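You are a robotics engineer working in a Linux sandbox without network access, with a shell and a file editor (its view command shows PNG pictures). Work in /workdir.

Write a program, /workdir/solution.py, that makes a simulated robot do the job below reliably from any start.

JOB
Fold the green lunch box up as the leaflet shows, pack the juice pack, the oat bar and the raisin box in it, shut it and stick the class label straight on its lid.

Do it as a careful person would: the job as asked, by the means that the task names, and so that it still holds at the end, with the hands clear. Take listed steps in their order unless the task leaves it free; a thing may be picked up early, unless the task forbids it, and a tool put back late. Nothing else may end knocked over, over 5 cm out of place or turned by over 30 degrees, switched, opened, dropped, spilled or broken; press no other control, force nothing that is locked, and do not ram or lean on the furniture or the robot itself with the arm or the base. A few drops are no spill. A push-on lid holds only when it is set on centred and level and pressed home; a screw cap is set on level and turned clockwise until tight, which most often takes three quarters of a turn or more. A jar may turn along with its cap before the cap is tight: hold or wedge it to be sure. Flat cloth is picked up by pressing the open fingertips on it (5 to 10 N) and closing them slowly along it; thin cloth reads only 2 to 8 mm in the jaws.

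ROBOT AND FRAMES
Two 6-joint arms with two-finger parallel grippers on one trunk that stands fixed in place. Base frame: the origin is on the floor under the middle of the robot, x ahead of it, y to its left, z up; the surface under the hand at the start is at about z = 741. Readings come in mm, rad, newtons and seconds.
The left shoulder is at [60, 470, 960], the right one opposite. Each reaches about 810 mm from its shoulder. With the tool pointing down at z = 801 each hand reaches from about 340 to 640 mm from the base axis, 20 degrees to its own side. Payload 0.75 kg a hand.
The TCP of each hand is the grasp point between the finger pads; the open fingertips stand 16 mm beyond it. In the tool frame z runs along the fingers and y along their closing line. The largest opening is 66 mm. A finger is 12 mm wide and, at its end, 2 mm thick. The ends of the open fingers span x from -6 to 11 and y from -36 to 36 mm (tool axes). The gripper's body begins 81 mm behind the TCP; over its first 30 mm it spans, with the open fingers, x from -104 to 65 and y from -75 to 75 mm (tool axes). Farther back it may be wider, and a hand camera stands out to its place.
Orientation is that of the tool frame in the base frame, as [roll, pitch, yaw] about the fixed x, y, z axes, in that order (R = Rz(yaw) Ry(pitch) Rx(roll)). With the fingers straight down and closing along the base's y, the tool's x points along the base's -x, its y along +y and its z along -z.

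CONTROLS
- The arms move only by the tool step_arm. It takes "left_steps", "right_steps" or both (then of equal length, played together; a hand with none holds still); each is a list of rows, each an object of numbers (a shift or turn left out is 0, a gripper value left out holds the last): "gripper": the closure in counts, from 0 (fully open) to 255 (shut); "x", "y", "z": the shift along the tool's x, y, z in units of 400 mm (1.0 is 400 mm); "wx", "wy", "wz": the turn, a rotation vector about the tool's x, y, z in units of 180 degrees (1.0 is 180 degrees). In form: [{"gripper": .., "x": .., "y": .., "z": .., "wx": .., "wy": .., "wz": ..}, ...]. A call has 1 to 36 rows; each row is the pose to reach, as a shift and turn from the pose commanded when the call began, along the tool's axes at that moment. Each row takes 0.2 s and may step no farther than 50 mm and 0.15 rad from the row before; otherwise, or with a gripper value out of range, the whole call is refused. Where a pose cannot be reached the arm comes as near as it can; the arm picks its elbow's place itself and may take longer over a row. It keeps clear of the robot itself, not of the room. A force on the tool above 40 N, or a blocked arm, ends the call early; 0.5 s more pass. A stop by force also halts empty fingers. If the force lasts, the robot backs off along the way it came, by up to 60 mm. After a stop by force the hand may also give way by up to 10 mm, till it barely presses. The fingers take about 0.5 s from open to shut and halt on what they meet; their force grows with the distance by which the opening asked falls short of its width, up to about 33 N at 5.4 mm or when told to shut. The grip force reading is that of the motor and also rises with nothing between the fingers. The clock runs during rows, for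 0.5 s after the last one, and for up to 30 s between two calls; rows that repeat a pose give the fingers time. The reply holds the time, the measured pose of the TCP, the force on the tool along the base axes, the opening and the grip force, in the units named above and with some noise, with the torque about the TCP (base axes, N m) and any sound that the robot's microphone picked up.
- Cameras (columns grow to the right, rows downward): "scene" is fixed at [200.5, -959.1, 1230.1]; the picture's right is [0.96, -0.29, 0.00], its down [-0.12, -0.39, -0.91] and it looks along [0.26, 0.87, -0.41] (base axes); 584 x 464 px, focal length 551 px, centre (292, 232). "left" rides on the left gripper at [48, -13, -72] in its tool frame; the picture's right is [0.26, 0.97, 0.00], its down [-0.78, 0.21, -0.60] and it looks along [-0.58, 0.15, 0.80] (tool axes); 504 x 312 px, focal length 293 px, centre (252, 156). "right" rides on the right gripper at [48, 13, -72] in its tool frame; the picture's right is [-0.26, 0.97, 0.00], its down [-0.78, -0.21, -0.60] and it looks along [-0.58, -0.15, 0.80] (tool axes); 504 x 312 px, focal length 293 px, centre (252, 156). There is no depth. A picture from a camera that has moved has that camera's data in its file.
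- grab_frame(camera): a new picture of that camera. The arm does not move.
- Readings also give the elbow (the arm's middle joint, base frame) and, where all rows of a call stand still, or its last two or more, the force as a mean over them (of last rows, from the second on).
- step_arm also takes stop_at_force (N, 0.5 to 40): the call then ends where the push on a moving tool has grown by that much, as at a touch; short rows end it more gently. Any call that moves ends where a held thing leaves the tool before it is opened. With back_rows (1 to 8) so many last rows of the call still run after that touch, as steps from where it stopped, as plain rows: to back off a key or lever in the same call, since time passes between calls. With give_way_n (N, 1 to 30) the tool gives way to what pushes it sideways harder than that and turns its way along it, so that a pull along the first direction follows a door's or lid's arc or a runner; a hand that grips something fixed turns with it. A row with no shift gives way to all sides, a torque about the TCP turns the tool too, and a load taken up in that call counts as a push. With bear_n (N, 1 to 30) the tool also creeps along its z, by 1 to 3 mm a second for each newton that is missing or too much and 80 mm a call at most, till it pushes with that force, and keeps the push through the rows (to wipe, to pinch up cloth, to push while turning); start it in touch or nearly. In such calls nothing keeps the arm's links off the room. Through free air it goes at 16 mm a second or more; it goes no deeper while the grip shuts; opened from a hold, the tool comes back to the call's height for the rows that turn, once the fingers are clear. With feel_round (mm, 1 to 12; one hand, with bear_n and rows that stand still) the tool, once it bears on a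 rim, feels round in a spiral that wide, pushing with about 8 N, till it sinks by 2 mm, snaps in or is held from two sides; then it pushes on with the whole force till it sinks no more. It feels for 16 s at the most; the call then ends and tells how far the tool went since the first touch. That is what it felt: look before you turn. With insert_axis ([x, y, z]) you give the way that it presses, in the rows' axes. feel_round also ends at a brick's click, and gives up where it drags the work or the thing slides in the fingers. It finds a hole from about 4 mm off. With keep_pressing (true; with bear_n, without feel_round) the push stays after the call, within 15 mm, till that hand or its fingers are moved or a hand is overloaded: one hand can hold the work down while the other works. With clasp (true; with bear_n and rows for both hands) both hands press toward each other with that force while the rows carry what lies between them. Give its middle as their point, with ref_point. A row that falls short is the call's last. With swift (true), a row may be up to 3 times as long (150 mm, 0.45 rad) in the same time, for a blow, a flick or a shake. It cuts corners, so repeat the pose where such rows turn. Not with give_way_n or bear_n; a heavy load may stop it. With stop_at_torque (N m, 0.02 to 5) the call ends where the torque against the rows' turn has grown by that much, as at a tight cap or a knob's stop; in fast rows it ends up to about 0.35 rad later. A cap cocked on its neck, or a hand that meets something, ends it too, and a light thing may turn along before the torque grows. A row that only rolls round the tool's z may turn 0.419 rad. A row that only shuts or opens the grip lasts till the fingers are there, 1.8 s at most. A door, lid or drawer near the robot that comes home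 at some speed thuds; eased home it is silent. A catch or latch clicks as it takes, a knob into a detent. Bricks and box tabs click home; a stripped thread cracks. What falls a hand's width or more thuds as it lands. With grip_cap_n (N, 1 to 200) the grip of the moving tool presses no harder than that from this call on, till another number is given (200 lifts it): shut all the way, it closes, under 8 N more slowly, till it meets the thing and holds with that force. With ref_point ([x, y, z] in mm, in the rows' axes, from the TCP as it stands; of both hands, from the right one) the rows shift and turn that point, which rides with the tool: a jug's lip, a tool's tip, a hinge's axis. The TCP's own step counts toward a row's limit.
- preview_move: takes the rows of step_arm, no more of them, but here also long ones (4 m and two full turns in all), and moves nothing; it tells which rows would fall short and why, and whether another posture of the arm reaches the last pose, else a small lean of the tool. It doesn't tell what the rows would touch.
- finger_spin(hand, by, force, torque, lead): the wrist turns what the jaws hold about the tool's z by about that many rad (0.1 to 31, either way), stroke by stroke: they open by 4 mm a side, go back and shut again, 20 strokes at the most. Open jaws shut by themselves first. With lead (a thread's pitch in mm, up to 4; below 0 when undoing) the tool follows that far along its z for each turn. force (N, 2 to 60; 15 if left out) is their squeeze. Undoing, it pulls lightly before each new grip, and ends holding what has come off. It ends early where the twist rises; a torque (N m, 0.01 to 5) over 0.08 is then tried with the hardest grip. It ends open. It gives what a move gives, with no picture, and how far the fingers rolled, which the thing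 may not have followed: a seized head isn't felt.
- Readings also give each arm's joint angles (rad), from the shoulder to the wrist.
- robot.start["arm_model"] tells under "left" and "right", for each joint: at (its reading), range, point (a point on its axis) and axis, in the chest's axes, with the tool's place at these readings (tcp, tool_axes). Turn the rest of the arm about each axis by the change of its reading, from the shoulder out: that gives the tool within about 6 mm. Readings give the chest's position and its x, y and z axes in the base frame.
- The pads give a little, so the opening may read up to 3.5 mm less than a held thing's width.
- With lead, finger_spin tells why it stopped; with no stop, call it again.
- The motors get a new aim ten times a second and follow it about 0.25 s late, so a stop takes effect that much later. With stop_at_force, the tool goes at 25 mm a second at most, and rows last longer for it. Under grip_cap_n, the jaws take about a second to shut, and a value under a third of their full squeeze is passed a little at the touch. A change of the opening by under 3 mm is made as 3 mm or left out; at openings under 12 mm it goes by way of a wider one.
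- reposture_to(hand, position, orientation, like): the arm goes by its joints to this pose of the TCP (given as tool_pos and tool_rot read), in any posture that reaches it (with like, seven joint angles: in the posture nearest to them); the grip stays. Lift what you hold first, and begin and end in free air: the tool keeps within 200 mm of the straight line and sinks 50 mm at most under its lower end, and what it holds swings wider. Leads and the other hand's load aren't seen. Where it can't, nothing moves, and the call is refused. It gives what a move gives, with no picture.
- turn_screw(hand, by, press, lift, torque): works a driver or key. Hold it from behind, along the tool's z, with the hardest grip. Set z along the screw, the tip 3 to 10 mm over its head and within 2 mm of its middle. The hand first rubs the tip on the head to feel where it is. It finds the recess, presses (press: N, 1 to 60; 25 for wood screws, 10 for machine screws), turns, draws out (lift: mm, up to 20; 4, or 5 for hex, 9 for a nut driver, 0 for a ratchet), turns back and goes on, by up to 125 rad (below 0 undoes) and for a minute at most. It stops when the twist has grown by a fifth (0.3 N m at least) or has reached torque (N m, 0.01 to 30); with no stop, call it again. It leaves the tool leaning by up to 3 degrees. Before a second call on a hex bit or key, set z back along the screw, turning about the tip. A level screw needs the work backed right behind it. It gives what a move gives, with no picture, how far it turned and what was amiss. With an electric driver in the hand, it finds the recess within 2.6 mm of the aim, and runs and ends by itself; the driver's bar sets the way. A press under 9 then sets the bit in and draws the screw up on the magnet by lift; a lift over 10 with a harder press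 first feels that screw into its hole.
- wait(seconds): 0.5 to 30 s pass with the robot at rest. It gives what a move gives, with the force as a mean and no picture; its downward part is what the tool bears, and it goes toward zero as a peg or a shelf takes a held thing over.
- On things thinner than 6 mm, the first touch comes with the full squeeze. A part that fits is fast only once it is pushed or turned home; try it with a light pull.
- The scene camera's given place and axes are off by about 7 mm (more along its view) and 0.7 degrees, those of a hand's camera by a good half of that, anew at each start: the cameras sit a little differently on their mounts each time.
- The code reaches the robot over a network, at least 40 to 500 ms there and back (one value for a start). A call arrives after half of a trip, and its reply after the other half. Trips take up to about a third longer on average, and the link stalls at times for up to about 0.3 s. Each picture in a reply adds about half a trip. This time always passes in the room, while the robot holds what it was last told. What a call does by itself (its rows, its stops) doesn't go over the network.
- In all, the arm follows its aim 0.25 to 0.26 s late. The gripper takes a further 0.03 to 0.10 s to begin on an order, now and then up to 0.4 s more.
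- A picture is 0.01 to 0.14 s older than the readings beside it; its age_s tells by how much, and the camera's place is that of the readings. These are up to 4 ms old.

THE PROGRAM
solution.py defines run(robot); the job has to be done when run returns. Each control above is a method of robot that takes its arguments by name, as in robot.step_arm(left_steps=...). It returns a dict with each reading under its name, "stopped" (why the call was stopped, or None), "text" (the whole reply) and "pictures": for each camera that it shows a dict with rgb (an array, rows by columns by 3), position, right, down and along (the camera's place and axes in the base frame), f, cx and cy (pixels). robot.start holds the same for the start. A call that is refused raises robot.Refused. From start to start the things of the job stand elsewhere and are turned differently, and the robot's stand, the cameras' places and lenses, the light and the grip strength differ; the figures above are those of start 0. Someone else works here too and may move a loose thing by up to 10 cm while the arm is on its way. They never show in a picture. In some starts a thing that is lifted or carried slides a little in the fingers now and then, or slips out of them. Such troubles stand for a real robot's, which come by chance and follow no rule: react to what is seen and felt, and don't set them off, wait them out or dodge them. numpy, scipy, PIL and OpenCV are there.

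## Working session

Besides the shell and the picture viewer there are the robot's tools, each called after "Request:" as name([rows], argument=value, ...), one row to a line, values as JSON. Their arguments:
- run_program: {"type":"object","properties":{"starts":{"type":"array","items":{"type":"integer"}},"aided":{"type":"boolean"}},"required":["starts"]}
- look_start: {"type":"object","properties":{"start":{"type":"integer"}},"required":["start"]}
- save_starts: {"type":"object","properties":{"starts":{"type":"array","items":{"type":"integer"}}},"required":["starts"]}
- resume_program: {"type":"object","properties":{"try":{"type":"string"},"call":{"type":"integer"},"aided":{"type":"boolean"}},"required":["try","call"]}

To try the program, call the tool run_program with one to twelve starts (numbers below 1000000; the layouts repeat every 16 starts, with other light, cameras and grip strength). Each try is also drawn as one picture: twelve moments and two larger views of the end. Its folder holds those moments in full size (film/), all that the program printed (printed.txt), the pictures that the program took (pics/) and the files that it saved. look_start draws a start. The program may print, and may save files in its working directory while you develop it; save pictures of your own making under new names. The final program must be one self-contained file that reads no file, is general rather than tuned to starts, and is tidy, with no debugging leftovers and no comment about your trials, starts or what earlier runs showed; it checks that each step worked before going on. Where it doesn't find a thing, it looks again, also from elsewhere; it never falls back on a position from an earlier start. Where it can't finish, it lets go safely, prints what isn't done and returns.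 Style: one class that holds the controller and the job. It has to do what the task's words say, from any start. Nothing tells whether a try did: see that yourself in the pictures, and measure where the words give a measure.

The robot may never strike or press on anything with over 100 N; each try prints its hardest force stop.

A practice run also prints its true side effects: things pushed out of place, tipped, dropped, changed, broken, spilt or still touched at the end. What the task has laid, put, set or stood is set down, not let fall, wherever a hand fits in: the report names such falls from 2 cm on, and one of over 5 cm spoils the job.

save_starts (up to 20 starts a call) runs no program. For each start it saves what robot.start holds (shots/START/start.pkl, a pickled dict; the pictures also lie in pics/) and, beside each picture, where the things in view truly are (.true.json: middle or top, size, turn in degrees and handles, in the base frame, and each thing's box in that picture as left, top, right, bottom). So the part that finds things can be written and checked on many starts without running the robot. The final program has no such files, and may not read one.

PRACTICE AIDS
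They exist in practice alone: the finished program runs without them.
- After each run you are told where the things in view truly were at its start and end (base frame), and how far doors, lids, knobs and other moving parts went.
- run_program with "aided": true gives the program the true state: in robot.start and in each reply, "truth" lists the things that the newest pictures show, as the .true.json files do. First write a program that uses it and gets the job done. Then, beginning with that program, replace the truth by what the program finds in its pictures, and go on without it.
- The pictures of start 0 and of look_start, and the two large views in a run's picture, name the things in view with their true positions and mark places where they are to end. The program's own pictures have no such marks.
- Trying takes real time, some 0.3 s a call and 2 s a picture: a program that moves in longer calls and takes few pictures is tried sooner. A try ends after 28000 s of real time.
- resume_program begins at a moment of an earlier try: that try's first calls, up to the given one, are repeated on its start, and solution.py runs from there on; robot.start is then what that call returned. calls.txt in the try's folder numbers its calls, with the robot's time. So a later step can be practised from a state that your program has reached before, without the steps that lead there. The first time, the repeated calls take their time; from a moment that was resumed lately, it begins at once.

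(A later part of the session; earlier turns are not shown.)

```bash
cd /workdir; cat dev/mont.py dev/off.py dev/ed.py; cat dev/mock.py; cat dev/ov.py; ls runs/068_start12/pics | tr '\n' ' '
```

```text
import sys
from PIL import Image, ImageDraw
# usage: mont.py out cols scale rot files...
out,cols,sc,rot=sys.argv[1],int(sys.argv[2]),float(sys.argv[3]),int(sys.argv[4])
ims=[]
for f in sys.argv[5:]:
    im=Image.open(f).convert('RGB').rotate(rot,expand=True)
    im=im.resize((int(im.width*sc),int(im.height*sc)),Image.LANCZOS)
    ImageDraw.Draw(im).text((2,2),f.split('/')[-1],fill=(255,255,0))
    ims.append(im)
w=max(i.width for i in ims);h=max(i.height for i in ims)
W=Image.new('RGB',(w*min(cols,len(ims)),h*((len(ims)+cols-1)//cols)))
for k,i in enumerate(ims): W.paste(i,(w*(k%cols),h*(k//cols)))
W.save(out)
# offline helper: job(i) gives a LunchBoxJob on the saved start i
import glob,pickle,json,sys
exec(compile(''.join(open(f).read() for f in sorted(glob.glob('/workdir/dev/src/*.py'))),'src','exec'))
np.set_printoptions(precision=1,suppress=True,linewidth=200)
class Still:
    class Refused(Exception): pass
    def __init__(s,i): s.start=pickle.load(open(f'/workdir/shots/{i}/start.pkl','rb'))
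    def grab_frame(s,camera): return s.start
def truth(i): return {t['name']:t for f in glob.glob(f'/workdir/shots/{i}/pics/*.true.json') for t in json.load(open(f))['things']}
def job(i):
    j=LunchBoxJob(Still(i)); j.find_blank(); return j
TAB=((346,-134,-7,135),(406,114,31,279),(318,360,54,147),(354,-8,14,157),(355,-97,-1,120),(324,430,55,105),(297,25,12,164),(347,133,12,133),(309,389,52,226),(340,28,14,145),(195,639,54,136),(377,-28,4,115),(413,209,15,194),(417,-10,0,219),(506,25,-13,119),(372,-6,12,211))
def tile(ims,cols,f='/tmp/m.png'):
    ims=[np.uint8(np.clip(i if i.ndim==3 else np.dstack([i]*3),0,255)) for i in ims]; ims+=[0*ims[0]]*(-len(ims)%cols)
    cv2.imwrite(f,np.vstack([np.hstack(ims[k:k+cols]) for k in range(0,len(ims),cols)])[...,::-1])
import re,glob
def F(n): return glob.glob(f'/workdir/dev/src/{n}*.py')[0]
def sub(n,a,b):
    s=open(F(n)).read(); assert s.count(a)==1,(s.count(a),a); open(F(n),'w').write(s.replace(a,b))
def put(n,text):
    "replace (or append) whole methods"
    for m in re.split(r'(?m)(?<!@staticmethod\n)^(?=    (?:@staticmethod|def ))',text.strip('\n')+'\n'):
        if not m.strip(): continue
        name=re.search(r'def (\w+)',m).group(1); m=m.rstrip('\n')+'\n\n'
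        for f in sorted(glob.glob('/workdir/dev/src/*.py')):
            s=open(f).read(); k=find(name,s)
            if k: open(f,'w').write(s[:k.start()]+m+s[k.end():]); break
        else: open(F(n),'a').write(m)
def find(name,s): return re.search(r'(?ms)^(    @staticmethod\n)?    def %s\(.*?(?=^    (?:@|def |# ----)|^\S|\Z)'%name,s)
def drop(*names):
    for name in names:
        for f in glob.glob('/workdir/dev/src/*.py'):
            s=open(f).read(); k=find(name,s)
            if k: open(f,'w').write(s[:k.start()]+s[k.end():])
if __name__=='__main__':
    import sys
    for name in sys.argv[1:]:
        for f in glob.glob('/workdir/dev/src/*.py'):
            k=find(name,open(f).read())
            if k: print(k.group(0),end='')
# mock.py start... : runs solution.py's test on a kinematic stand-in (no physics, predictions are believed)
import sys,os,pickle,glob,json,time
D='/tmp/mock'+sys.argv[1]; os.makedirs(D,exist_ok=True); os.chdir(D)
def one(i):
    G={}; exec(compile(open('/workdir/solution.py').read(),'/workdir/solution.py','exec'),G); globals().update({k:v for k,v in G.items() if k not in('print','__builtins__')})
    J=G['LunchBoxJob']; T={}
    for f in glob.glob(f'/workdir/shots/{i}/pics/*.true.json'):
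        for t in json.load(open(f))['things']: T[t['name']]=t
    class R:
        class Refused(Exception): pass
        def __init__(s):
            s.start=pickle.load(open(f'/workdir/shots/{i}/start.pkl','rb')); s.start['truth']=list(T.values()); s.L=dict(s.start,text='t:',truth=[]); j=J(s); s.cmd=j.command; s.q=j.aim; s.pics=0
        def put(s,h):
            P=s.cmd[h]; s.L=dict(s.L,**{h+'_tool_pos':list(P[:3,3]),h+'_tool_rot':list(Rotation.from_matrix(P[:3,:3]).as_euler('xyz')),h+'_joint angles':np.insert(s.q[h]*JOINT_SIGN[h],2,0)}); return s.L
        def goto(s,h,P,near):
            s.cmd[h]=P; s.q[h]=min((J.inverse(h,[P],b)[0] for b in(1,-1)),key=lambda q:norm(q-near))
        def reposture_to(s,hand,position,orientation,like):
            P=shift(position);P[:3,:3]=Rotation.from_euler('xyz',orientation).as_matrix(); s.goto(hand,P,np.delete(like,2)*JOINT_SIGN[hand]); return s.put(hand)
        def step_arm(s,**k):
            for h in HANDS:
                B=s.cmd[h]
                for r in k.get(h+'_steps',[]):
                    P=B@shift(400*vec(r['x'],r['y'],r['z']))@turn(180*vec(r['wx'],r['wy'],r['wz']))
                    if max(norm(P[:3,3]-s.cmd[h][:3,3])/50,norm(turn_between(P,s.cmd[h]))/8.59)>1+2*k.get('swift',0): raise s.Refused('row too long')
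                    s.goto(h,P,s.q[h]); s.L['t']=round(s.L['t']+.2,1); s.L['text']='heard: click' if s.doing.startswith('lock') else 't:'; s.L[h+'_gripper_width']=max(8 if s.doing.startswith('lock') else s.min_w,66*(1-r['gripper']/255))
                s.put(h)
            return s.L
        min_w=2.2; doing=''
        def wait(s,**k): return s.L
        def grab_frame(s,camera): s.pics+=1; return dict(pictures=s.start['pictures'])
    def observe(s,views,*a,**k):
        s.quality=(1,1)
        if not s.tries and not G['CKPT']: b=T['green lunch box']; s.state[:3]=vec(*b['centre'])-1.5*Z; s.state[YAW]=b['yaw']; s.got=1
        return True
    TH=pickle.load(open(f'/workdir/shots/{i}/things.pkl','rb'))
    def P(t): return shift(vec(*t['centre']))@turn(Z,t['yaw'])
    TH.update({n:(corners(*np.outer(FOOD[n][0],(-.5,.5))),P(T[n])) for n in FOOD},feeder=(np.vstack([FEEDER,LABEL]),P(T['class label'])))
    def give(s,n):
        if not s.tries: s.things[n]=SimpleNamespace(body=solid(TH[n][0],14),pose=TH[n][1])
        elif n not in s.things: s.things[n]=s.had[n]
        s.had=dict(getattr(s,'had',{}),**s.things); return True
    J.find_leaflet=lambda s,v:give(s,'leaflet'); J.find_label=lambda s,*a:give(s,'feeder'); J.find_food=lambda s,v,n,*a:give(s,n)
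    J.observe=observe; prep=J.prepare; cache={}
    J.prepare=lambda s,c,p: cache.get(c) or cache.setdefault(c,prep(s,c,p))
    r=R(); G['MOCK']=r
    if G['CKPT']:
        d=pickle.loads(zlib.decompress(base64.b85decode(G['CKPT']))); r.cmd=d['command']; r.q=d['aim']
        for h in HANDS: r.put(h)
        r.start=dict(r.L)
    t=time.time(); G['run'](r); o=open('out.txt').read().split('\n')
    print('START',i,'cpu',round(time.time()-t),'pics',r.pics); print('\n'.join(l for l in o if os.environ.get('V') or not l.startswith(('obs','  mv','  !'))))
for i in sys.argv[1:]: one(int(i))
# ov.py try scale cols obs... : overlays of the logged result (r suffix: redo)
import sys; sys.path.insert(0,'/workdir/dev')
from core import *
R=Replay(sys.argv[1]); ims=[]
for a in sys.argv[4:]:
    V=R.load(int(a.rstrip('rh')))
    if 'r' in a: print(R.j.observe(V,R.o['doubts'],*R.o['a'],**R.o['k']),R.j.quality,R.j.state[:21])
    else: R.j.state=R.o['after']
    ims+=[overlay(R.j,v,k=float(sys.argv[2])) for v in V if 'h' not in a or v.camera!='scene']
sheet(ims,int(sys.argv[3]))
000_left.json 000_left.png 000_right.json 000_right.png 000_scene.json 000_scene.png 003_scene.json 003_scene.png 004_scene.json 004_scene.png 008_scene.json 008_scene.png 009_scene.json 009_scene.png 010_scene.json 010_scene.png 013_left.json 013_left.png 014_scene.json 014_scene.png 017_left.json 017_left.png 019_left.json 019_left.png 022_left.json 022_left.png 024_left.json 024_left.png 027_left.json 027_left.png 029_left.json 029_left.png 032_left.json 032_left.png 035_left.json 035_left.png 039_right.json 039_right.png 041_right.json 041_right.png 043_right.json 043_right.png 046_right.json 046_right.png 047_scene.json 047_scene.png 048_scene.json 048_scene.png 050_right.json 050_right.png 054_left.json 054_left.png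 058_right.json 058_right.png 063_left.json 063_left.png 067_right.json 067_right.png 071_left.json 071_left.png 075_right.json 075_right.png 079_left.json 079_left.png 
```

```bash
cd /workdir; p=runs/068_start12/pics; q=runs/068_start13/pics; ls $q | grep png | sed -n 24,48p | tr '\n' ' '; python3 dev/mont.py /tmp/m.png 3 0.9 0 $p/048_scene.png $p/050_right.png $p/013_left.png $q/010_scene.png runs/068_start0/pics/010_scene.png runs/068_start2/pics/010_scene.png
```

```text
055_right.png 058_right.png 060_right.png 061_scene.png 062_scene.png 064_right.png 068_left.png 072_right.png 076_left.png 077_scene.png 081_right.png 082_scene.png 084_right.png 085_scene.png 088_left.png 093_right.png 101_scene.png 102_right.png 104_right.png 112_scene.png 113_right.png 115_right.png 122_scene.png 123_right.png 125_right.png 
```

View /tmp/m.png

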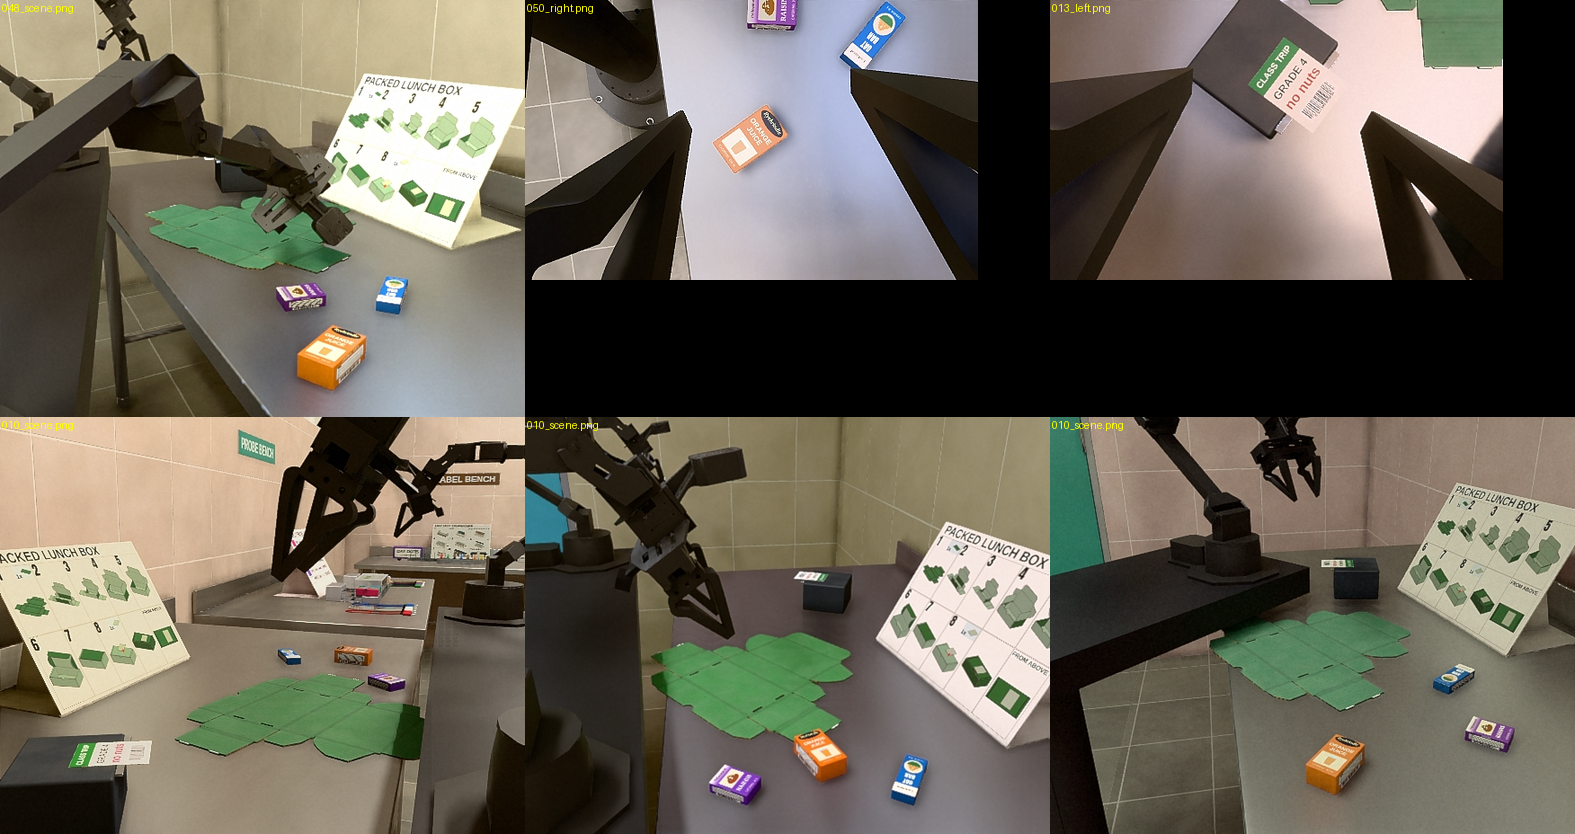

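```bash
cd /workdir; cat dev/core.py; head -c 600 runs/068_start12/calls.txt
```

```text
import glob,pickle,json,sys,time
SRC=''.join(open(f).read() for f in sorted(glob.glob('/workdir/dev/src/*.py')))
open('/tmp/core_all.py','w').write(SRC)
exec(compile(SRC,'/tmp/core_all.py','exec'))
np.set_printoptions(precision=2,suppress=True,linewidth=200)
def fake(start): return LunchBoxJob(SimpleNamespace(start=start))
def overlay(j,v,state=None,k=2):
    state=j.state if state is None else state
    im=cv2.resize(np.uint8(np.clip(v.rgb,0,255))[...,::-1],None,fx=k,fy=k,interpolation=cv2.INTER_CUBIC)
    P,u,n,w,_=j.edges(v,state,j.panels)
    if len(u):
        o,c=j.match(v,u,n,1)
        for a,oo,cc in zip(u,o,c): cv2.circle(im,tuple(map(int,np.round((a+.5)*k-.5))),1,(0,255,255) if cc>.2 and abs(oo)<2 else (0,0,255),-1)
    return im
def sheet(ims,cols,out='/tmp/m.png'):
    h=max(i.shape[0] for i in ims);w=max(i.shape[1] for i in ims)
    W=np.zeros((h*((len(ims)+cols-1)//cols),w*min(cols,len(ims)),3),np.uint8)
    for k,i in enumerate(ims): W[h*(k//cols):][:i.shape[0],w*(k%cols):][:,:i.shape[1]]=i
    cv2.imwrite(out,W)
def truth(i):
    T={}
    for f in glob.glob(f'/workdir/shots/{i}/pics/*.true.json'):
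        for t in json.load(open(f))['things']: T[t['name']]=t
    return T
class Replay:
    def __init__(s,name):
        s.dir=sorted(glob.glob(f'/workdir/runs/{name}*'))[-1]; s.log=pickle.load(open(s.dir+'/log.pkl','rb')); s.j=fake(next(iter(s.log['pics'].values()))['reply']); s.j.workers=list(HANDS)
    def view(s,n,cam):
        e=s.log['pics'][n,cam]; s.j.reply=e['reply']
        F=sorted(glob.glob(s.dir+'/pics/*.png'),key=lambda f:int(f.split('/')[-1].split('_')[0])); K=list(s.log['pics']); f=F[K.index((n,cam))-len(K)]; assert cam in f.split('/')[-1]
        return s.j.prepare(cam,dict(e['pic'],rgb=cv2.imread(f)[...,::-1]))
    def load(s,k):
        o=s.o=s.log['obs'][k]; j=s.j; j.state=o['state'].copy(); j.covariance=o['cov'].copy(); j.casts={c:list(x)*5 for c,x in o['casts'].items()}
        j.things={n:SimpleNamespace(body=solid(c),pose=p) for n,(c,p) in pickle.loads(o['things']).items()}
        return [s.view(*v) for v in o['views']]
    def at(s,mark):
        d=pickle.loads(s.log['ck'][mark]); s.j.__dict__.update(d); j=s.j
        for h in HANDS: j.reply=dict(j.reply,**{h+'_joint angles':np.insert(j.aim[h]*JOINT_SIGN[h],2,0)})
        return j
1 1.0 s reposture_to
2 2.1 s reposture_to
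3 2.3 s grab_frame
4 3.1 s grab_frame
5 5.9 s step_arm
6 10.0 s step_arm
7 10.2 s grab_frame
8 11.1 s grab_frame
9 11.6 s grab_frame
10 16.6 s step_arm
11 16.8 s grab_frame
12 17.2 s grab_frame
13 22.7 s step_arm
14 22.9 s grab_frame
15 25.8 s step_arm
16 26.0 s grab_frame
17 31.2 s step_arm
18 31.4 s grab_frame
19 33.8 s step_arm
20 34.0 s grab_frame
21 40.4 s step_arm
22 40.6 s grab_frame
23 45.2 s step_arm
24 45.4 s grab_frame
25 50.6 s step_arm
26 50.8 s grab_frame
27 58.4 s step_arm
28 58.6 s grab_frame
29 61.9 s step_arm
30 66.9 s step_arm
31 67.
```

```bash
cd /workdir; cat > /tmp/d.py <<'E'
import sys; sys.path.insert(0,'/workdir/dev')
from core import *
ims=[]
for name,keys in (('068_start12',None),('068_start13',None)):
    R=Replay(name); j=R.at('end' if '12' in name else 'survey'); K=list(R.log['pics'])
    print([k for k in K if 36<k[0]<70])
    for k in K:
        if not (37<k[0]<42 if '12' in name else 47<k[0]<60): continue
        e=R.log['pics'][k]; j.state=e['state']; v=R.view(*k); T=e['truth'].get('juice pack'); j.things.pop('juice pack',None)
        near=j.state[:3] if k[1]=='scene' else j.on_level(v,v.centre,j.state[2])
        ok=j.find_food(v,'juice pack',near,650 if k[1]=='scene' else 250)
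        place,votes,count=j.food_clue(v,'juice pack',near+15*Z,650 if k[1]=='scene' else 250)
        print(k,ok,round(j.quality,2),place,T and T['centre'],count)
        ims.append(np.uint8(np.clip(v.rgb[...,::-1]*.6+votes[...,None]*60+40,0,255)))
sheet([cv2.resize(i,None,fx=.7,fy=.7) for i in ims],4)
E
python3 /tmp/d.py
```

```text
[(37, 'right'), (38, 'scene'), (39, 'scene'), (41, 'right'), (44, 'left'), (47, 'right'), (50, 'left'), (53, 'right'), (56, 'left'), (59, 'right'), (62, 'left')]
(38, 'scene') True 0.93 [ 414.88 -276.72  750.66] [436.0, -248.0, 750.0] 3625
(39, 'scene') True 0.93 [ 414.88 -276.72  750.66] [436.0, -248.0, 750.0] 3631
(41, 'right') False 0.37 [ 608.68 -197.55  750.66] [436.0, -248.0, 750.0] 12430
[(38, 'right'), (40, 'right'), (43, 'right'), (45, 'right'), (47, 'right'), (48, 'scene'), (49, 'scene'), (51, 'right'), (54, 'left'), (57, 'right'), (60, 'left'), (61, 'scene'), (64, 'right'), (65, 'scene'), (67, 'right'), (68, 'scene')]
(48, 'scene') True 0.92 [ 318.21 -372.96  746.37] [352.0, -359.0, 749.0] 776
(49, 'scene') True 0.92 [ 318.21 -372.96  746.37] [352.0, -359.0, 749.0] 776
(51, 'right') False 0.22 [ 156.19 -344.15  746.37] [352.0, -359.0, 749.0] 20891
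(54, 'left') False 0.31 [269.28 451.88 746.37] [352.0, -359.0, 749.0] 14536
(57, 'right') False 0.31 [ 659.47 -421.97  746.37] [352.0, -359.0, 749.0] 15312
```

View /tmp/m.png

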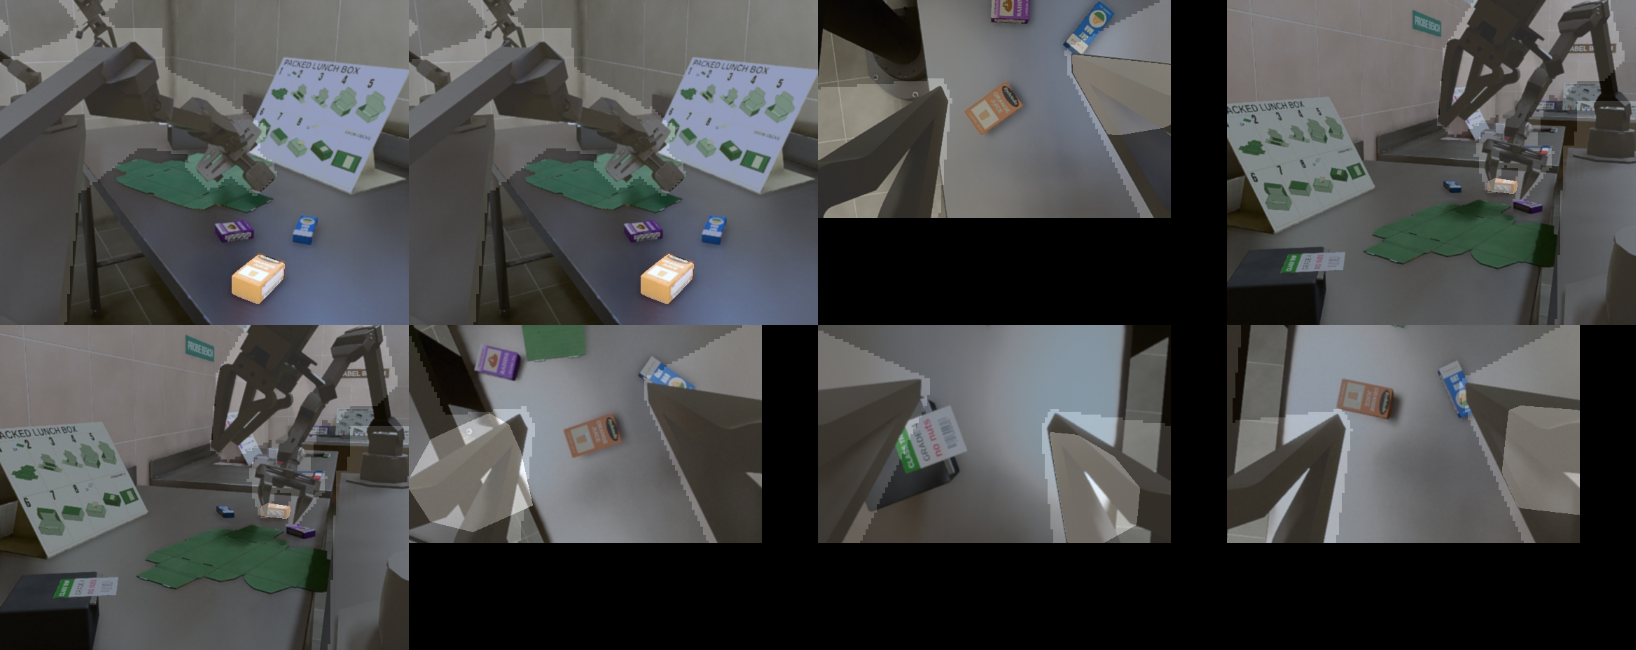

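```bash
cd /workdir; python3 - <<'E'
import sys; sys.path.insert(0,'dev')
from ed import *
sub('50',"""        colour = strength * brightness / (brightness + 25) * np.exp(-(wrap(tint - hue) / 26) ** 4)
""","""        seen = self.in_sight(view, near[2], self.things)
        colour = seen * strength * brightness / (brightness + 25) * np.exp(-(wrap(tint - hue) / 26) ** 4)
""")
sub('50',"-0.6 * self.in_sight(view, near[2], self.things))","-0.6 * seen)")
E
python3 /tmp/d.py | grep -v '^\['
cat /tmp/t.py > /tmp/b.py; cat >> /tmp/b.py <<'E'
def test(j):
    j.cheat=True
    S=j.pinching('front',(40,-40)); _,hand,q,v=j.choose(S); print(v); j.travel(hand,q,OPEN); j.observe([j.snap(hand)],scales=(2.5,1,1))
    legs=S.plan(**v); j.move(legs['enter'],stride=15); j.settle(legs['enter'][-1],1.2)
    at=j.across('front',v['along'],v['flip'],v['pitch'],j.footing())
    def tips(tag):
        T=inv(j.footing())@j.tool(); w=j.width()
        print(tag,*[apply(T,vec(x,s*w/2,16)).round(2).tolist() for s in(1,-1) for x in(-2.4,7.4)],w,j.reply[hand+'_contact_force'],j.reply[hand+'_gripper_force'])
    tips('above'); j.snap(hand)
    for lean in (94,92,90,88,86,84,82):
        h=max(1.5,66*sin(90-lean)-1.5)
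        j.move([at(vec(-4.6,h+3),lean,OPEN,INNER)]); j.move([at(vec(-4.6,h),lean,OPEN,INNER)],push=12,dwell=2); tips(lean)
    j.move(legs['enter'][-1:]); j.settle(legs['enter'][-1],1.2)
    j.move(legs['touch'], stride=4); j.move(legs['press'], dwell=2, push=22); tips('press'); j.snap(hand)
    for w in legs['lift'][:4]:
        j.move([w],push=21,dwell=1); tips('lift'); j.snap(hand)
    j.move(legs['leave'][1:])
E
python3 dev/build.py 068_start13 survey < /tmp/b.py
```

```text
(38, 'scene') True 0.93 [ 414.88 -276.72  750.66] [436.0, -248.0, 750.0] 3625
(39, 'scene') True 0.93 [ 414.88 -276.72  750.66] [436.0, -248.0, 750.0] 3631
(41, 'right') False 0.43 [ 272.68 -165.55  750.66] [436.0, -248.0, 750.0] 10728
(48, 'scene') False 0.3 [ 318.21 -368.96  746.37] [352.0, -359.0, 749.0] 322
(49, 'scene') False 0.3 [ 318.21 -368.96  746.37] [352.0, -359.0, 749.0] 319
(51, 'right') False 0.42 [ 188.19 -204.15  746.37] [352.0, -359.0, 749.0] 11000
(54, 'left') True 0.73 [173.28 211.88 746.37] [352.0, -359.0, 749.0] 4307
(57, 'right') True 0.53 [ 367.47 -365.97  746.37] [352.0, -359.0, 749.0] 2384
resume 068_start13 71
```

Request:
resume_program(try="068_start13", call=71, aided=true)

```text
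start 13: the program ran to its end; ended at 215 s after 37 calls; force stops 0; side effects: none; picture: runs/069_start13/film.png
truly, at the start (base frame, mm): green lunch box middle [417.0, -10.0, 735.0], turned 72.0 degrees; juice pack middle [352.0, -359.0, 749.0], turned -95.0 degrees; green lunch box inside top [413.0, -9.0, 737.0], turned 72.0 degrees; oat bar middle [495.0, -327.0, 742.0], turned 31.0 degrees; raisin box middle [261.0, -193.0, 743.0], turned 53.0 degrees; class label middle [493.0, 400.0, 809.0], turned -64.0 degrees; green lunch box back wall middle [337.0, 15.0, 735.0], turned to -0.0 degrees (shut 90.0, open 0.0); green lunch box right back ear middle [375.0, 127.0, 735.0], turned to 0.0 degrees (shut 90.0, open 0.0); green lunch box right lid wing middle [292.0, 143.0, 735.0], turned to 0.0 degrees (shut 90.0, open 0.0); green lunch box lid middle [260.0, 40.0, 735.0], turned to -0.0 degrees (shut 90.0, open 0.0); green lunch box right outer wall middle [455.0, 111.0, 735.0], turned to -0.0 degrees (shut 90.0, open 0.0); green lunch box right wall top middle [465.0, 142.0, 735.0], turned to 0.0 degrees (shut 90.0, open 0.0); green lunch box tuck flap middle [186.0, 63.0, 735.0], turned to -0.0 degrees (shut 90.0, open 0.0); green lunch box right inner wall middle [475.0, 172.0, 735.0], turned to 0.0 degrees (shut 90.0, open 0.0); green lunch box left back ear middle [303.0, -99.0, 735.0], turned to 0.0 degrees (shut 90.0, open 0.0); green lunch box left lid wing middle [227.0, -63.0, 735.0], turned to 0.0 degrees (shut 90.0, open 0.0)
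truly, at the end (base frame, mm): green lunch box middle [413.0, -11.0, 735.0], turned 72.0 degrees; juice pack middle [352.0, -359.0, 749.0], turned -95.0 degrees; green lunch box inside top [409.0, -10.0, 737.0], turned 72.0 degrees; oat bar middle [495.0, -327.0, 742.0], turned 31.0 degrees; raisin box middle [261.0, -193.0, 743.0], turned 53.0 degrees; class label middle [493.0, 400.0, 809.0], turned -64.0 degrees; green lunch box front wall middle [491.0, -37.0, 736.0], turned to 0.7 degrees (shut 90.0, open 0.0); green lunch box left front ear middle [453.0, -150.0, 736.0], turned to 0.0 degrees (shut 90.0, open 0.0); green lunch box left outer wall middle [372.0, -132.0, 735.0], turned to 0.0 degrees (shut 90.0, open 0.0); green lunch box left wall top middle [362.0, -163.0, 735.0], turned to -0.0 degrees (shut 90.0, open 0.0); green lunch box back wall middle [334.0, 15.0, 735.0], turned to -0.0 degrees (shut 90.0, open 0.0); green lunch box right front ear middle [528.0, 75.0, 736.0], turned to 0.0 degrees (shut 90.0, open 0.0); green lunch box left inner wall middle [352.0, -193.0, 735.0], turned to -0.0 degrees (shut 90.0, open 0.0); green lunch box left back ear middle [298.0, -98.0, 735.0], turned to 0.0 degrees (shut 90.0, open 0.0); green lunch box right outer wall middle [453.0, 110.0, 735.0], turned to 0.1 degrees (shut 90.0, open 0.0); green lunch box right wall top middle [463.0, 140.0, 735.0], turned to 0.0 degrees (shut 90.0, open 0.0)
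truly, parts that move: green lunch box back wall turns from 90 (shut) to 0 (open) degrees: -0 at the start, -0 to -0 on the way, -0 at the end; green lunch box right back ear turns from 90 (shut) to 0 (open) degrees: 0 at the start, 0 to 0 on the way, 0 at the end; green lunch box right lid wing turns from 90 (shut) to 0 (open) degrees: 0 at the start, 0 to 0 on the way, 0 at the end; green lunch box lid turns from 90 (shut) to 0 (open) degrees: -0 at the start, -0 to -0 on the way, -0 at the end; green lunch box right outer wall turns from 90 (shut) to 0 (open) degrees: -0 at the start, -0 to 0.1 on the way, 0.1 at the end; green lunch box right wall top turns from 90 (shut) to 0 (open) degrees: 0 at the start, 0 to 0 on the way, 0 at the end; green lunch box tuck flap turns from 90 (shut) to 0 (open) degrees: -0 at the start, -0 to -0 on the way, -0 at the end; green lunch box right inner wall turns from 90 (shut) to 0 (open) degrees: 0 at the start, 0 to 0 on the way, 0 at the end
```

```bash
cd /workdir; dev/o.sh XXX; f=$(ls runs/069_start13/pics/*right.png | tail -6); python3 dev/mont.py /tmp/m.png 2 1.5 0 $(echo $f | cut -d' ' -f2,3,4,5)
```

```text
# 069_start13
{'tilt': 50, 'along': 40, 'pitch': 12, 'flip': 1}
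obs0 74 r ok 57/58 mv 0 -0  | d[ 1.2 -0.5  2. ] -0.4 t0 
above [-36.1, -49.53, 12.81] [-45.68, -49.43, 10.79] [-36.17, -115.47, 9.95] [-45.75, -115.37, 7.93] 66.0 [-6.6, -5.6, 1.8] 0.0
94 [-35.8, -49.45, 6.86] [-45.39, -49.58, 4.84] [-35.87, -115.29, 11.39] [-45.46, -115.42, 9.38] 66.0 [2.6, 0.7, 16.8] 0.0
92 [-35.46, -50.87, 6.55] [-45.05, -50.89, 4.51] [-35.77, -116.83, 8.61] [-45.36, -116.85, 6.57] 66.0 [-4.8, -4.7, 16.8] 0.0
90 [-35.13, -49.15, 7.12] [-44.72, -49.17, 5.1] [-34.95, -115.15, 6.82] [-44.54, -115.17, 4.79] 66.0 [-1.4, -1.2, 15.7] 0.0
88 [-36.51, -47.68, 6.69] [-46.11, -47.62, 4.71] [-36.39, -113.63, 4.19] [-45.99, -113.58, 2.21] 66.0 [-6.8, -5.9, 15.8] 0.0
86 [-36.65, -47.21, 8.35] [-46.25, -47.12, 6.35] [-36.27, -112.44, 3.74] [-45.87, -112.36, 1.74] 65.4 [-7.2, -4.8, 16.9] 0.0
84 [-34.11, -51.2, 10.57] [-43.7, -51.04, 8.55] [-33.77, -116.25, 3.91] [-43.36, -116.1, 1.88] 65.4 [-0.5, 0.4, 15.9] 0.0
82 [-35.42, -51.4, 12.48] [-45.01, -51.15, 10.49] [-35.27, -115.9, 3.7] [-44.87, -115.65, 1.71] 65.1 [2.4, 3.2, 18.1] 0.1
press [-34.78, -52.03, 6.37] [-44.36, -51.94, 4.27] [-34.86, -117.68, 3.94] [-44.43, -117.59, 1.84] 65.7 [11.8, 8.4, 19.8] 0.0
lift [-34.64, -53.4, 7.47] [-44.22, -53.24, 5.41] [-35.14, -112.16, 5.19] [-44.72, -112.0, 3.13] 58.8 [8.7, 5.7, 6.8] 0.0
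lift [-34.64, -53.4, 7.47] [-44.22, -53.24, 5.41] [-35.14, -112.16, 5.19] [-44.72, -112.0, 3.13] 58.8 [7.8, 6.8, 7.5] 0.0
lift [-34.64, -53.4, 7.47] [-44.22, -53.24, 5.41] [-35.14, -112.16, 5.19] [-44.72, -112.0, 3.13] 58.8 [7.5, 6.6, 7.9] 0.0
lift [-36.3, -54.35, 7.3] [-45.88, -54.36, 5.21] [-37.31, -109.33, 12.21] [-46.89, -109.34, 10.13] 55.2 [10.2, 8.3, 7.7] 0.0
== MARK end 108 t 214.5 cpu 1
```

View /tmp/m.png

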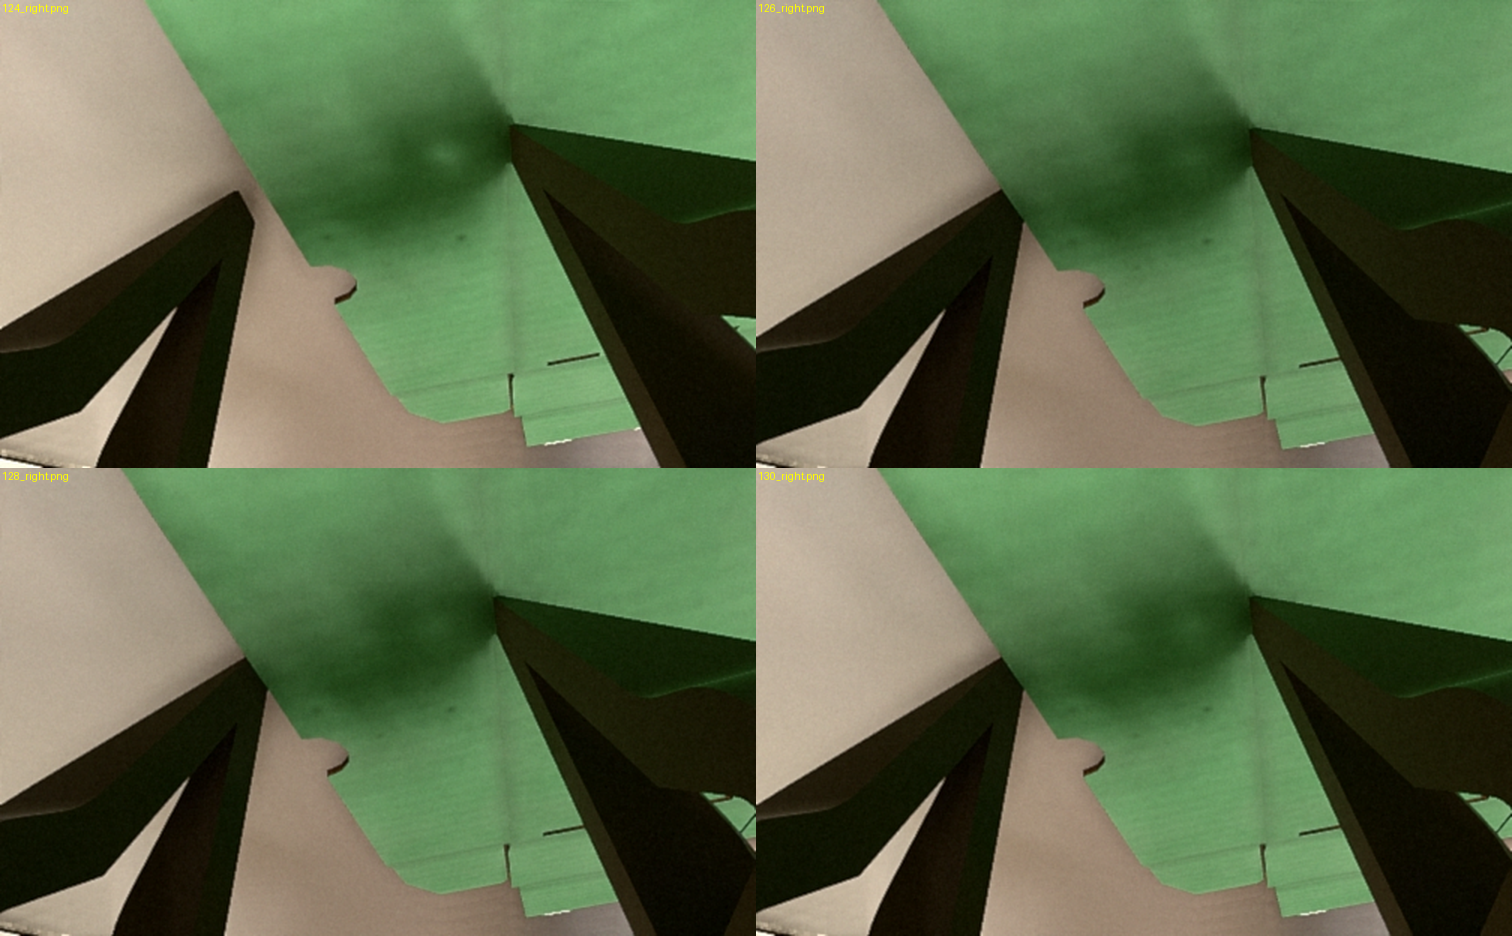

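```bash
cd /workdir; cat /tmp/t.py > /tmp/b.py; cat >> /tmp/b.py <<'E'
def test(j):
    print({abbr(n):round(j.angle(n)) for n in j.panels})
    for s in SIDES: j.why(j.creasing(s))
E
python3 dev/build.py 068_start0 end < /tmp/b.py; python3 dev/mock.py 0
```

```text
resume 068_start0 187
START 0 cpu 0 pics 0
{'fl': -1, 'fr': 62, 'ba': 61, 'li': 0, 'lfe': 58, 'lbe': 69, 'lo': 16, 'lt': 0, 'lw': -11, 'rfe': 69, 'rbe': 66, 'ro': 16, 'rt': -2, 'ri': 2, 'rw': 0}
94 -6 0 1 {'table': -4}
94 -6 0 -1 {'table': -4}
94 -6 -10 1 {'table': -6}
94 -6 -10 -1 {'table': -7}
    -180     -90      0        90   now r 721 yaw -14
94 6 0 1 {'table': -3}
94 6 0 -1 {'table': -3}
94 6 10 1 {'table': -6}
94 6 10 -1 {'table': -6}
    -180     -90      0        90   now r 721 yaw -14
== MARK end 187 t 0.0 cpu 1
```

View /workdir/runs/068_start0/film.png

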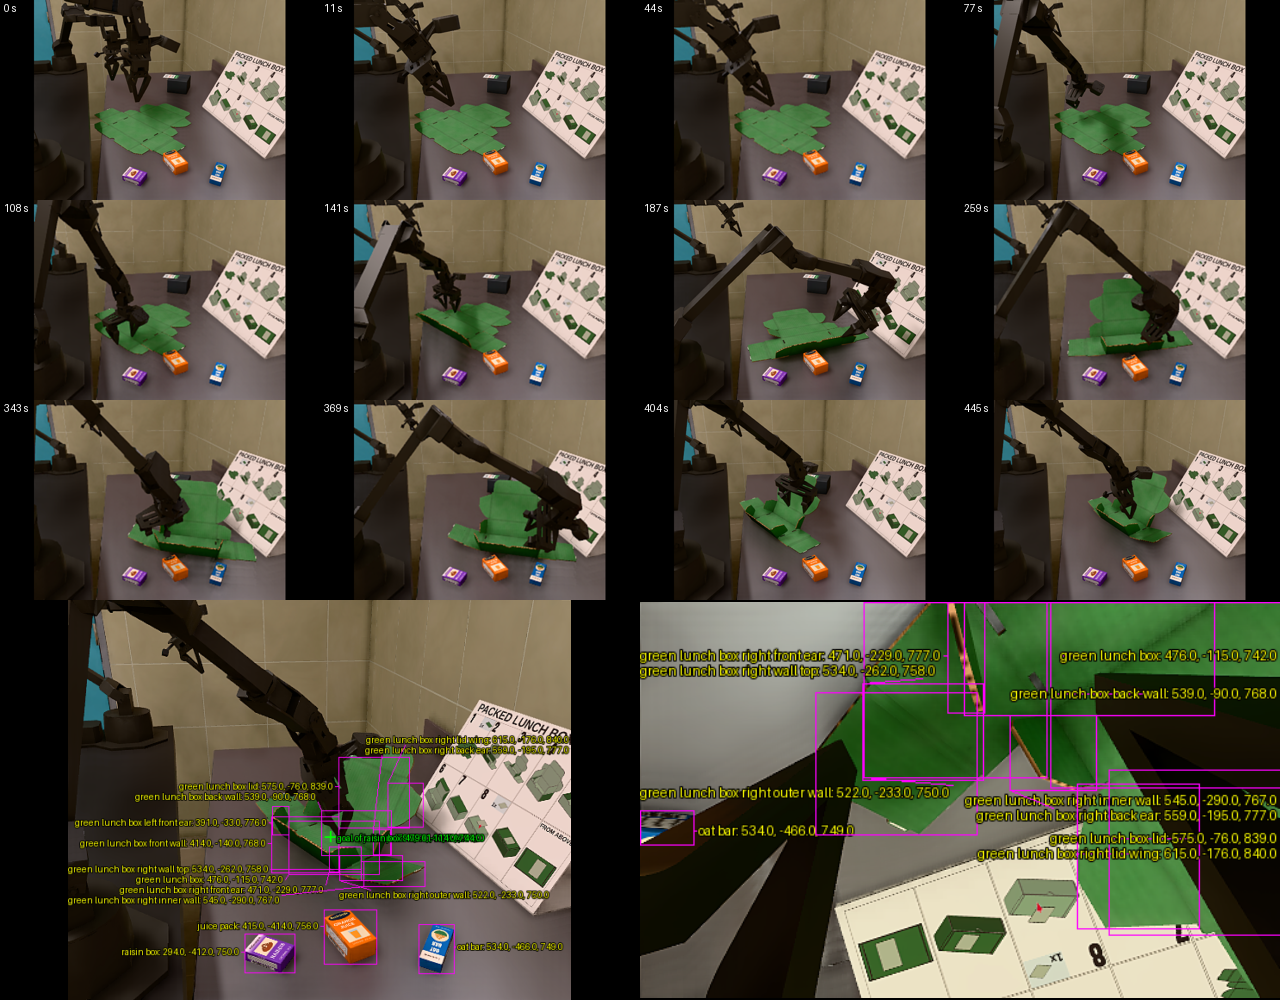

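```bash
cd /workdir; python3 - <<'E'
import sys; sys.path.insert(0,'dev')
from ed import *
sub('60',"""                return at(polar(123, angle) - polar(depth, lean) - polar(gap, lean + 90), lean, OPEN, OUTER)
""","""                return at(np.maximum(polar(123, angle) - polar(depth, lean) - polar(gap, lean + 90), 1), lean, OPEN, OUTER)
""")
sub('60',"def plan(tilt, **place):\n            at = self.across(name, base","def plan(tilt, short=0.0, **place):\n            at = self.across(name, base")
sub('60',"span - 4.2 - 3.3 *","span - short - 5 - 3.3 *")
sub('60',"""        def act(legs, **_):
            push = 22""","""        def act(legs, **variant):
            push = 22""")
sub('60',"""                self.move(legs['lift'], swing=8, push=0.7 * push)""",
"""                miss = apply(self.tool(), TIP) - apply(legs['press'][0][0], TIP)
                legs = plan(short=miss @ self.footing()[:3, :3] @ self.panels[name].out, **variant)
                self.move(legs['lift'], swing=8, push=0.8 * push)""")
sub('40',"if not self.observe([self.snap(hand)], scales=(2.5, 1, 1)):","if not self.observe([self.snap('scene'), self.snap(hand)], scales=(2.5, 1, 1)):")
E
cat /tmp/t.py > /tmp/b.py; cat >> /tmp/b.py <<'E'
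def test(j):
    j.cheat=True; tray(j)
E
python3 dev/build.py 068_start0 end < /tmp/b.py; python3 dev/mock.py 0
```

```text
resume 068_start0 187
START 0 cpu 11 pics 24
DO 190 t4 fold the right outer creasing r 94 6 10 1 @481 -115 -68 r551/-109
== MARK s196 196 t 14.6 cpu 1
DO 199 t20 slide the box sliding r [61 61] 28 -25 -1 @481 -115 -68 r551/-109
DO 209 t33 fold the left outer creasing l 94 -6 -10 -1 @421 -75 -98 r654/-42
== MARK s215 215 t 43.2 cpu 5
DO 219 t48 lock the right wall rolling r 22 1 @421 -75 -98 r535/-146
== MARK s246 246 t 78.2 cpu 6
DO 249 t83 slide the box sliding r [89 89] 28 0 -1 @421 -75 -98 r535/-146
DO 259 t98 lock the left wall rolling l 26 -1 @441 -15 -138 r617/-87
== MARK s286 286 t 128.2 cpu 12
== MARK end 286 t 128.2 cpu 12
```

Request:
resume_program(try="068_start0", call=187, aided=true)

```text
start 0: the program ran to its end; ended at 1847 s after 573 calls; force stops 0; side effects: none; picture: runs/070_start0/film.png
truly, at the start (base frame, mm): green lunch box middle [346.0, -134.0, 742.0], turned -60.0 degrees; juice pack middle [426.0, -389.0, 756.0], turned 12.0 degrees; green lunch box inside top [350.0, -132.0, 744.0], turned -60.0 degrees; oat bar middle [534.0, -466.0, 749.0], turned 138.0 degrees; raisin box middle [294.0, -412.0, 750.0], turned 49.0 degrees; class label middle [629.0, 252.0, 816.0], turned -122.0 degrees; green lunch box left outer wall middle [282.0, -24.0, 742.0], turned to -0.0 degrees (shut 90.0, open 0.0); green lunch box left wall top middle [266.0, 4.0, 742.0], turned to 0.0 degrees (shut 90.0, open 0.0); green lunch box left inner wall middle [250.0, 32.0, 742.0], turned to 0.0 degrees (shut 90.0, open 0.0); green lunch box left front ear middle [216.0, -72.0, 742.0], turned to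 -0.0 degrees (shut 90.0, open 0.0); green lunch box left back ear middle [358.0, 9.0, 742.0], turned to 0.0 degrees (shut 90.0, open 0.0); green lunch box front wall middle [274.0, -176.0, 742.0], turned to 0.0 degrees (shut 90.0, open 0.0); green lunch box back wall middle [418.0, -93.0, 742.0], turned to -0.0 degrees (shut 90.0, open 0.0); green lunch box left lid wing middle [435.0, 42.0, 742.0], turned to 0.0 degrees (shut 90.0, open 0.0); green lunch box right front ear middle [335.0, -278.0, 742.0], turned to -0.0 degrees (shut 90.0, open 0.0); green lunch box lid middle [489.0, -52.0, 742.0], turned to -0.0 degrees (shut 90.0, open 0.0)
truly, at the end (base frame, mm): green lunch box middle [377.0, -173.0, 742.0], turned -93.0 degrees; juice pack middle [415.0, -414.0, 756.0], turned 12.0 degrees; green lunch box inside top [381.0, -174.0, 744.0], turned -93.0 degrees; oat bar middle [534.0, -466.0, 749.0], turned 138.0 degrees; raisin box middle [294.0, -412.0, 750.0], turned 49.0 degrees; class label middle [629.0, 252.0, 816.0], turned -122.0 degrees; green lunch box left inner wall middle [384.0, -26.0, 798.0], turned to 78.5 degrees (shut 90.0, open 0.0); green lunch box left wall top middle [384.0, -20.0, 769.0], turned to 4.3 degrees (shut 90.0, open 0.0); green lunch box left outer wall middle [383.0, -49.0, 755.0], turned to 25.3 degrees (shut 90.0, open 0.0); green lunch box left back ear middle [432.0, -71.0, 777.0], turned to 64.3 degrees (shut 90.0, open 0.0); green lunch box left front ear middle [338.0, -70.0, 777.0], turned to 74.4 degrees (shut 90.0, open 0.0); green lunch box left lid wing middle [498.0, -71.0, 834.0], turned to -12.5 degrees (shut 90.0, open 0.0); green lunch box right inner wall middle [369.0, -348.0, 796.0], turned to 0.3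 degrees (shut 90.0, open 0.0); green lunch box back wall middle [446.0, -177.0, 767.0], turned to 58.7 degrees (shut 90.0, open 0.0); label feeder middle [665.0, 229.0, 778.0], turned -122.0 degrees; green lunch box lid middle [489.0, -179.0, 836.0], turned to -0.5 degrees (shut 90.0, open 0.0)
truly, parts that move: green lunch box left outer wall turns from 90 (shut) to 0 (open) degrees: -0 at the start, -0 to 89.4 on the way, 25.3 at the end; green lunch box left wall top turns from 90 (shut) to 0 (open) degrees: 0 at the start, -17.5 to 68.7 on the way, 4.3 at the end; green lunch box left inner wall turns from 90 (shut) to 0 (open) degrees: 0 at the start, 0 to 132.7 on the way, 78.5 at the end; green lunch box left front ear turns from 90 (shut) to 0 (open) degrees: -0 at the start, -2.1 to 98.6 on the way, 74.4 at the end; green lunch box left back ear turns from 90 (shut) to 0 (open) degrees: 0 at the start, -7.5 to 126.1 on the way, 64.3 at the end; green lunch box front wall turns from 90 (shut) to 0 (open) degrees: 0 at the start, 0 to 76.4 on the way, 66 at the end; green lunch box back wall turns from 90 (shut) to 0 (open) degrees: -0 at the start, -0.1 to 139.2 on the way, 58.7 at the end; green lunch box left lid wing turns from 90 (shut) to 0 (open) degrees: 0 at the start, -30.7 to 0.1 on the way, -12.5 at the end
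```

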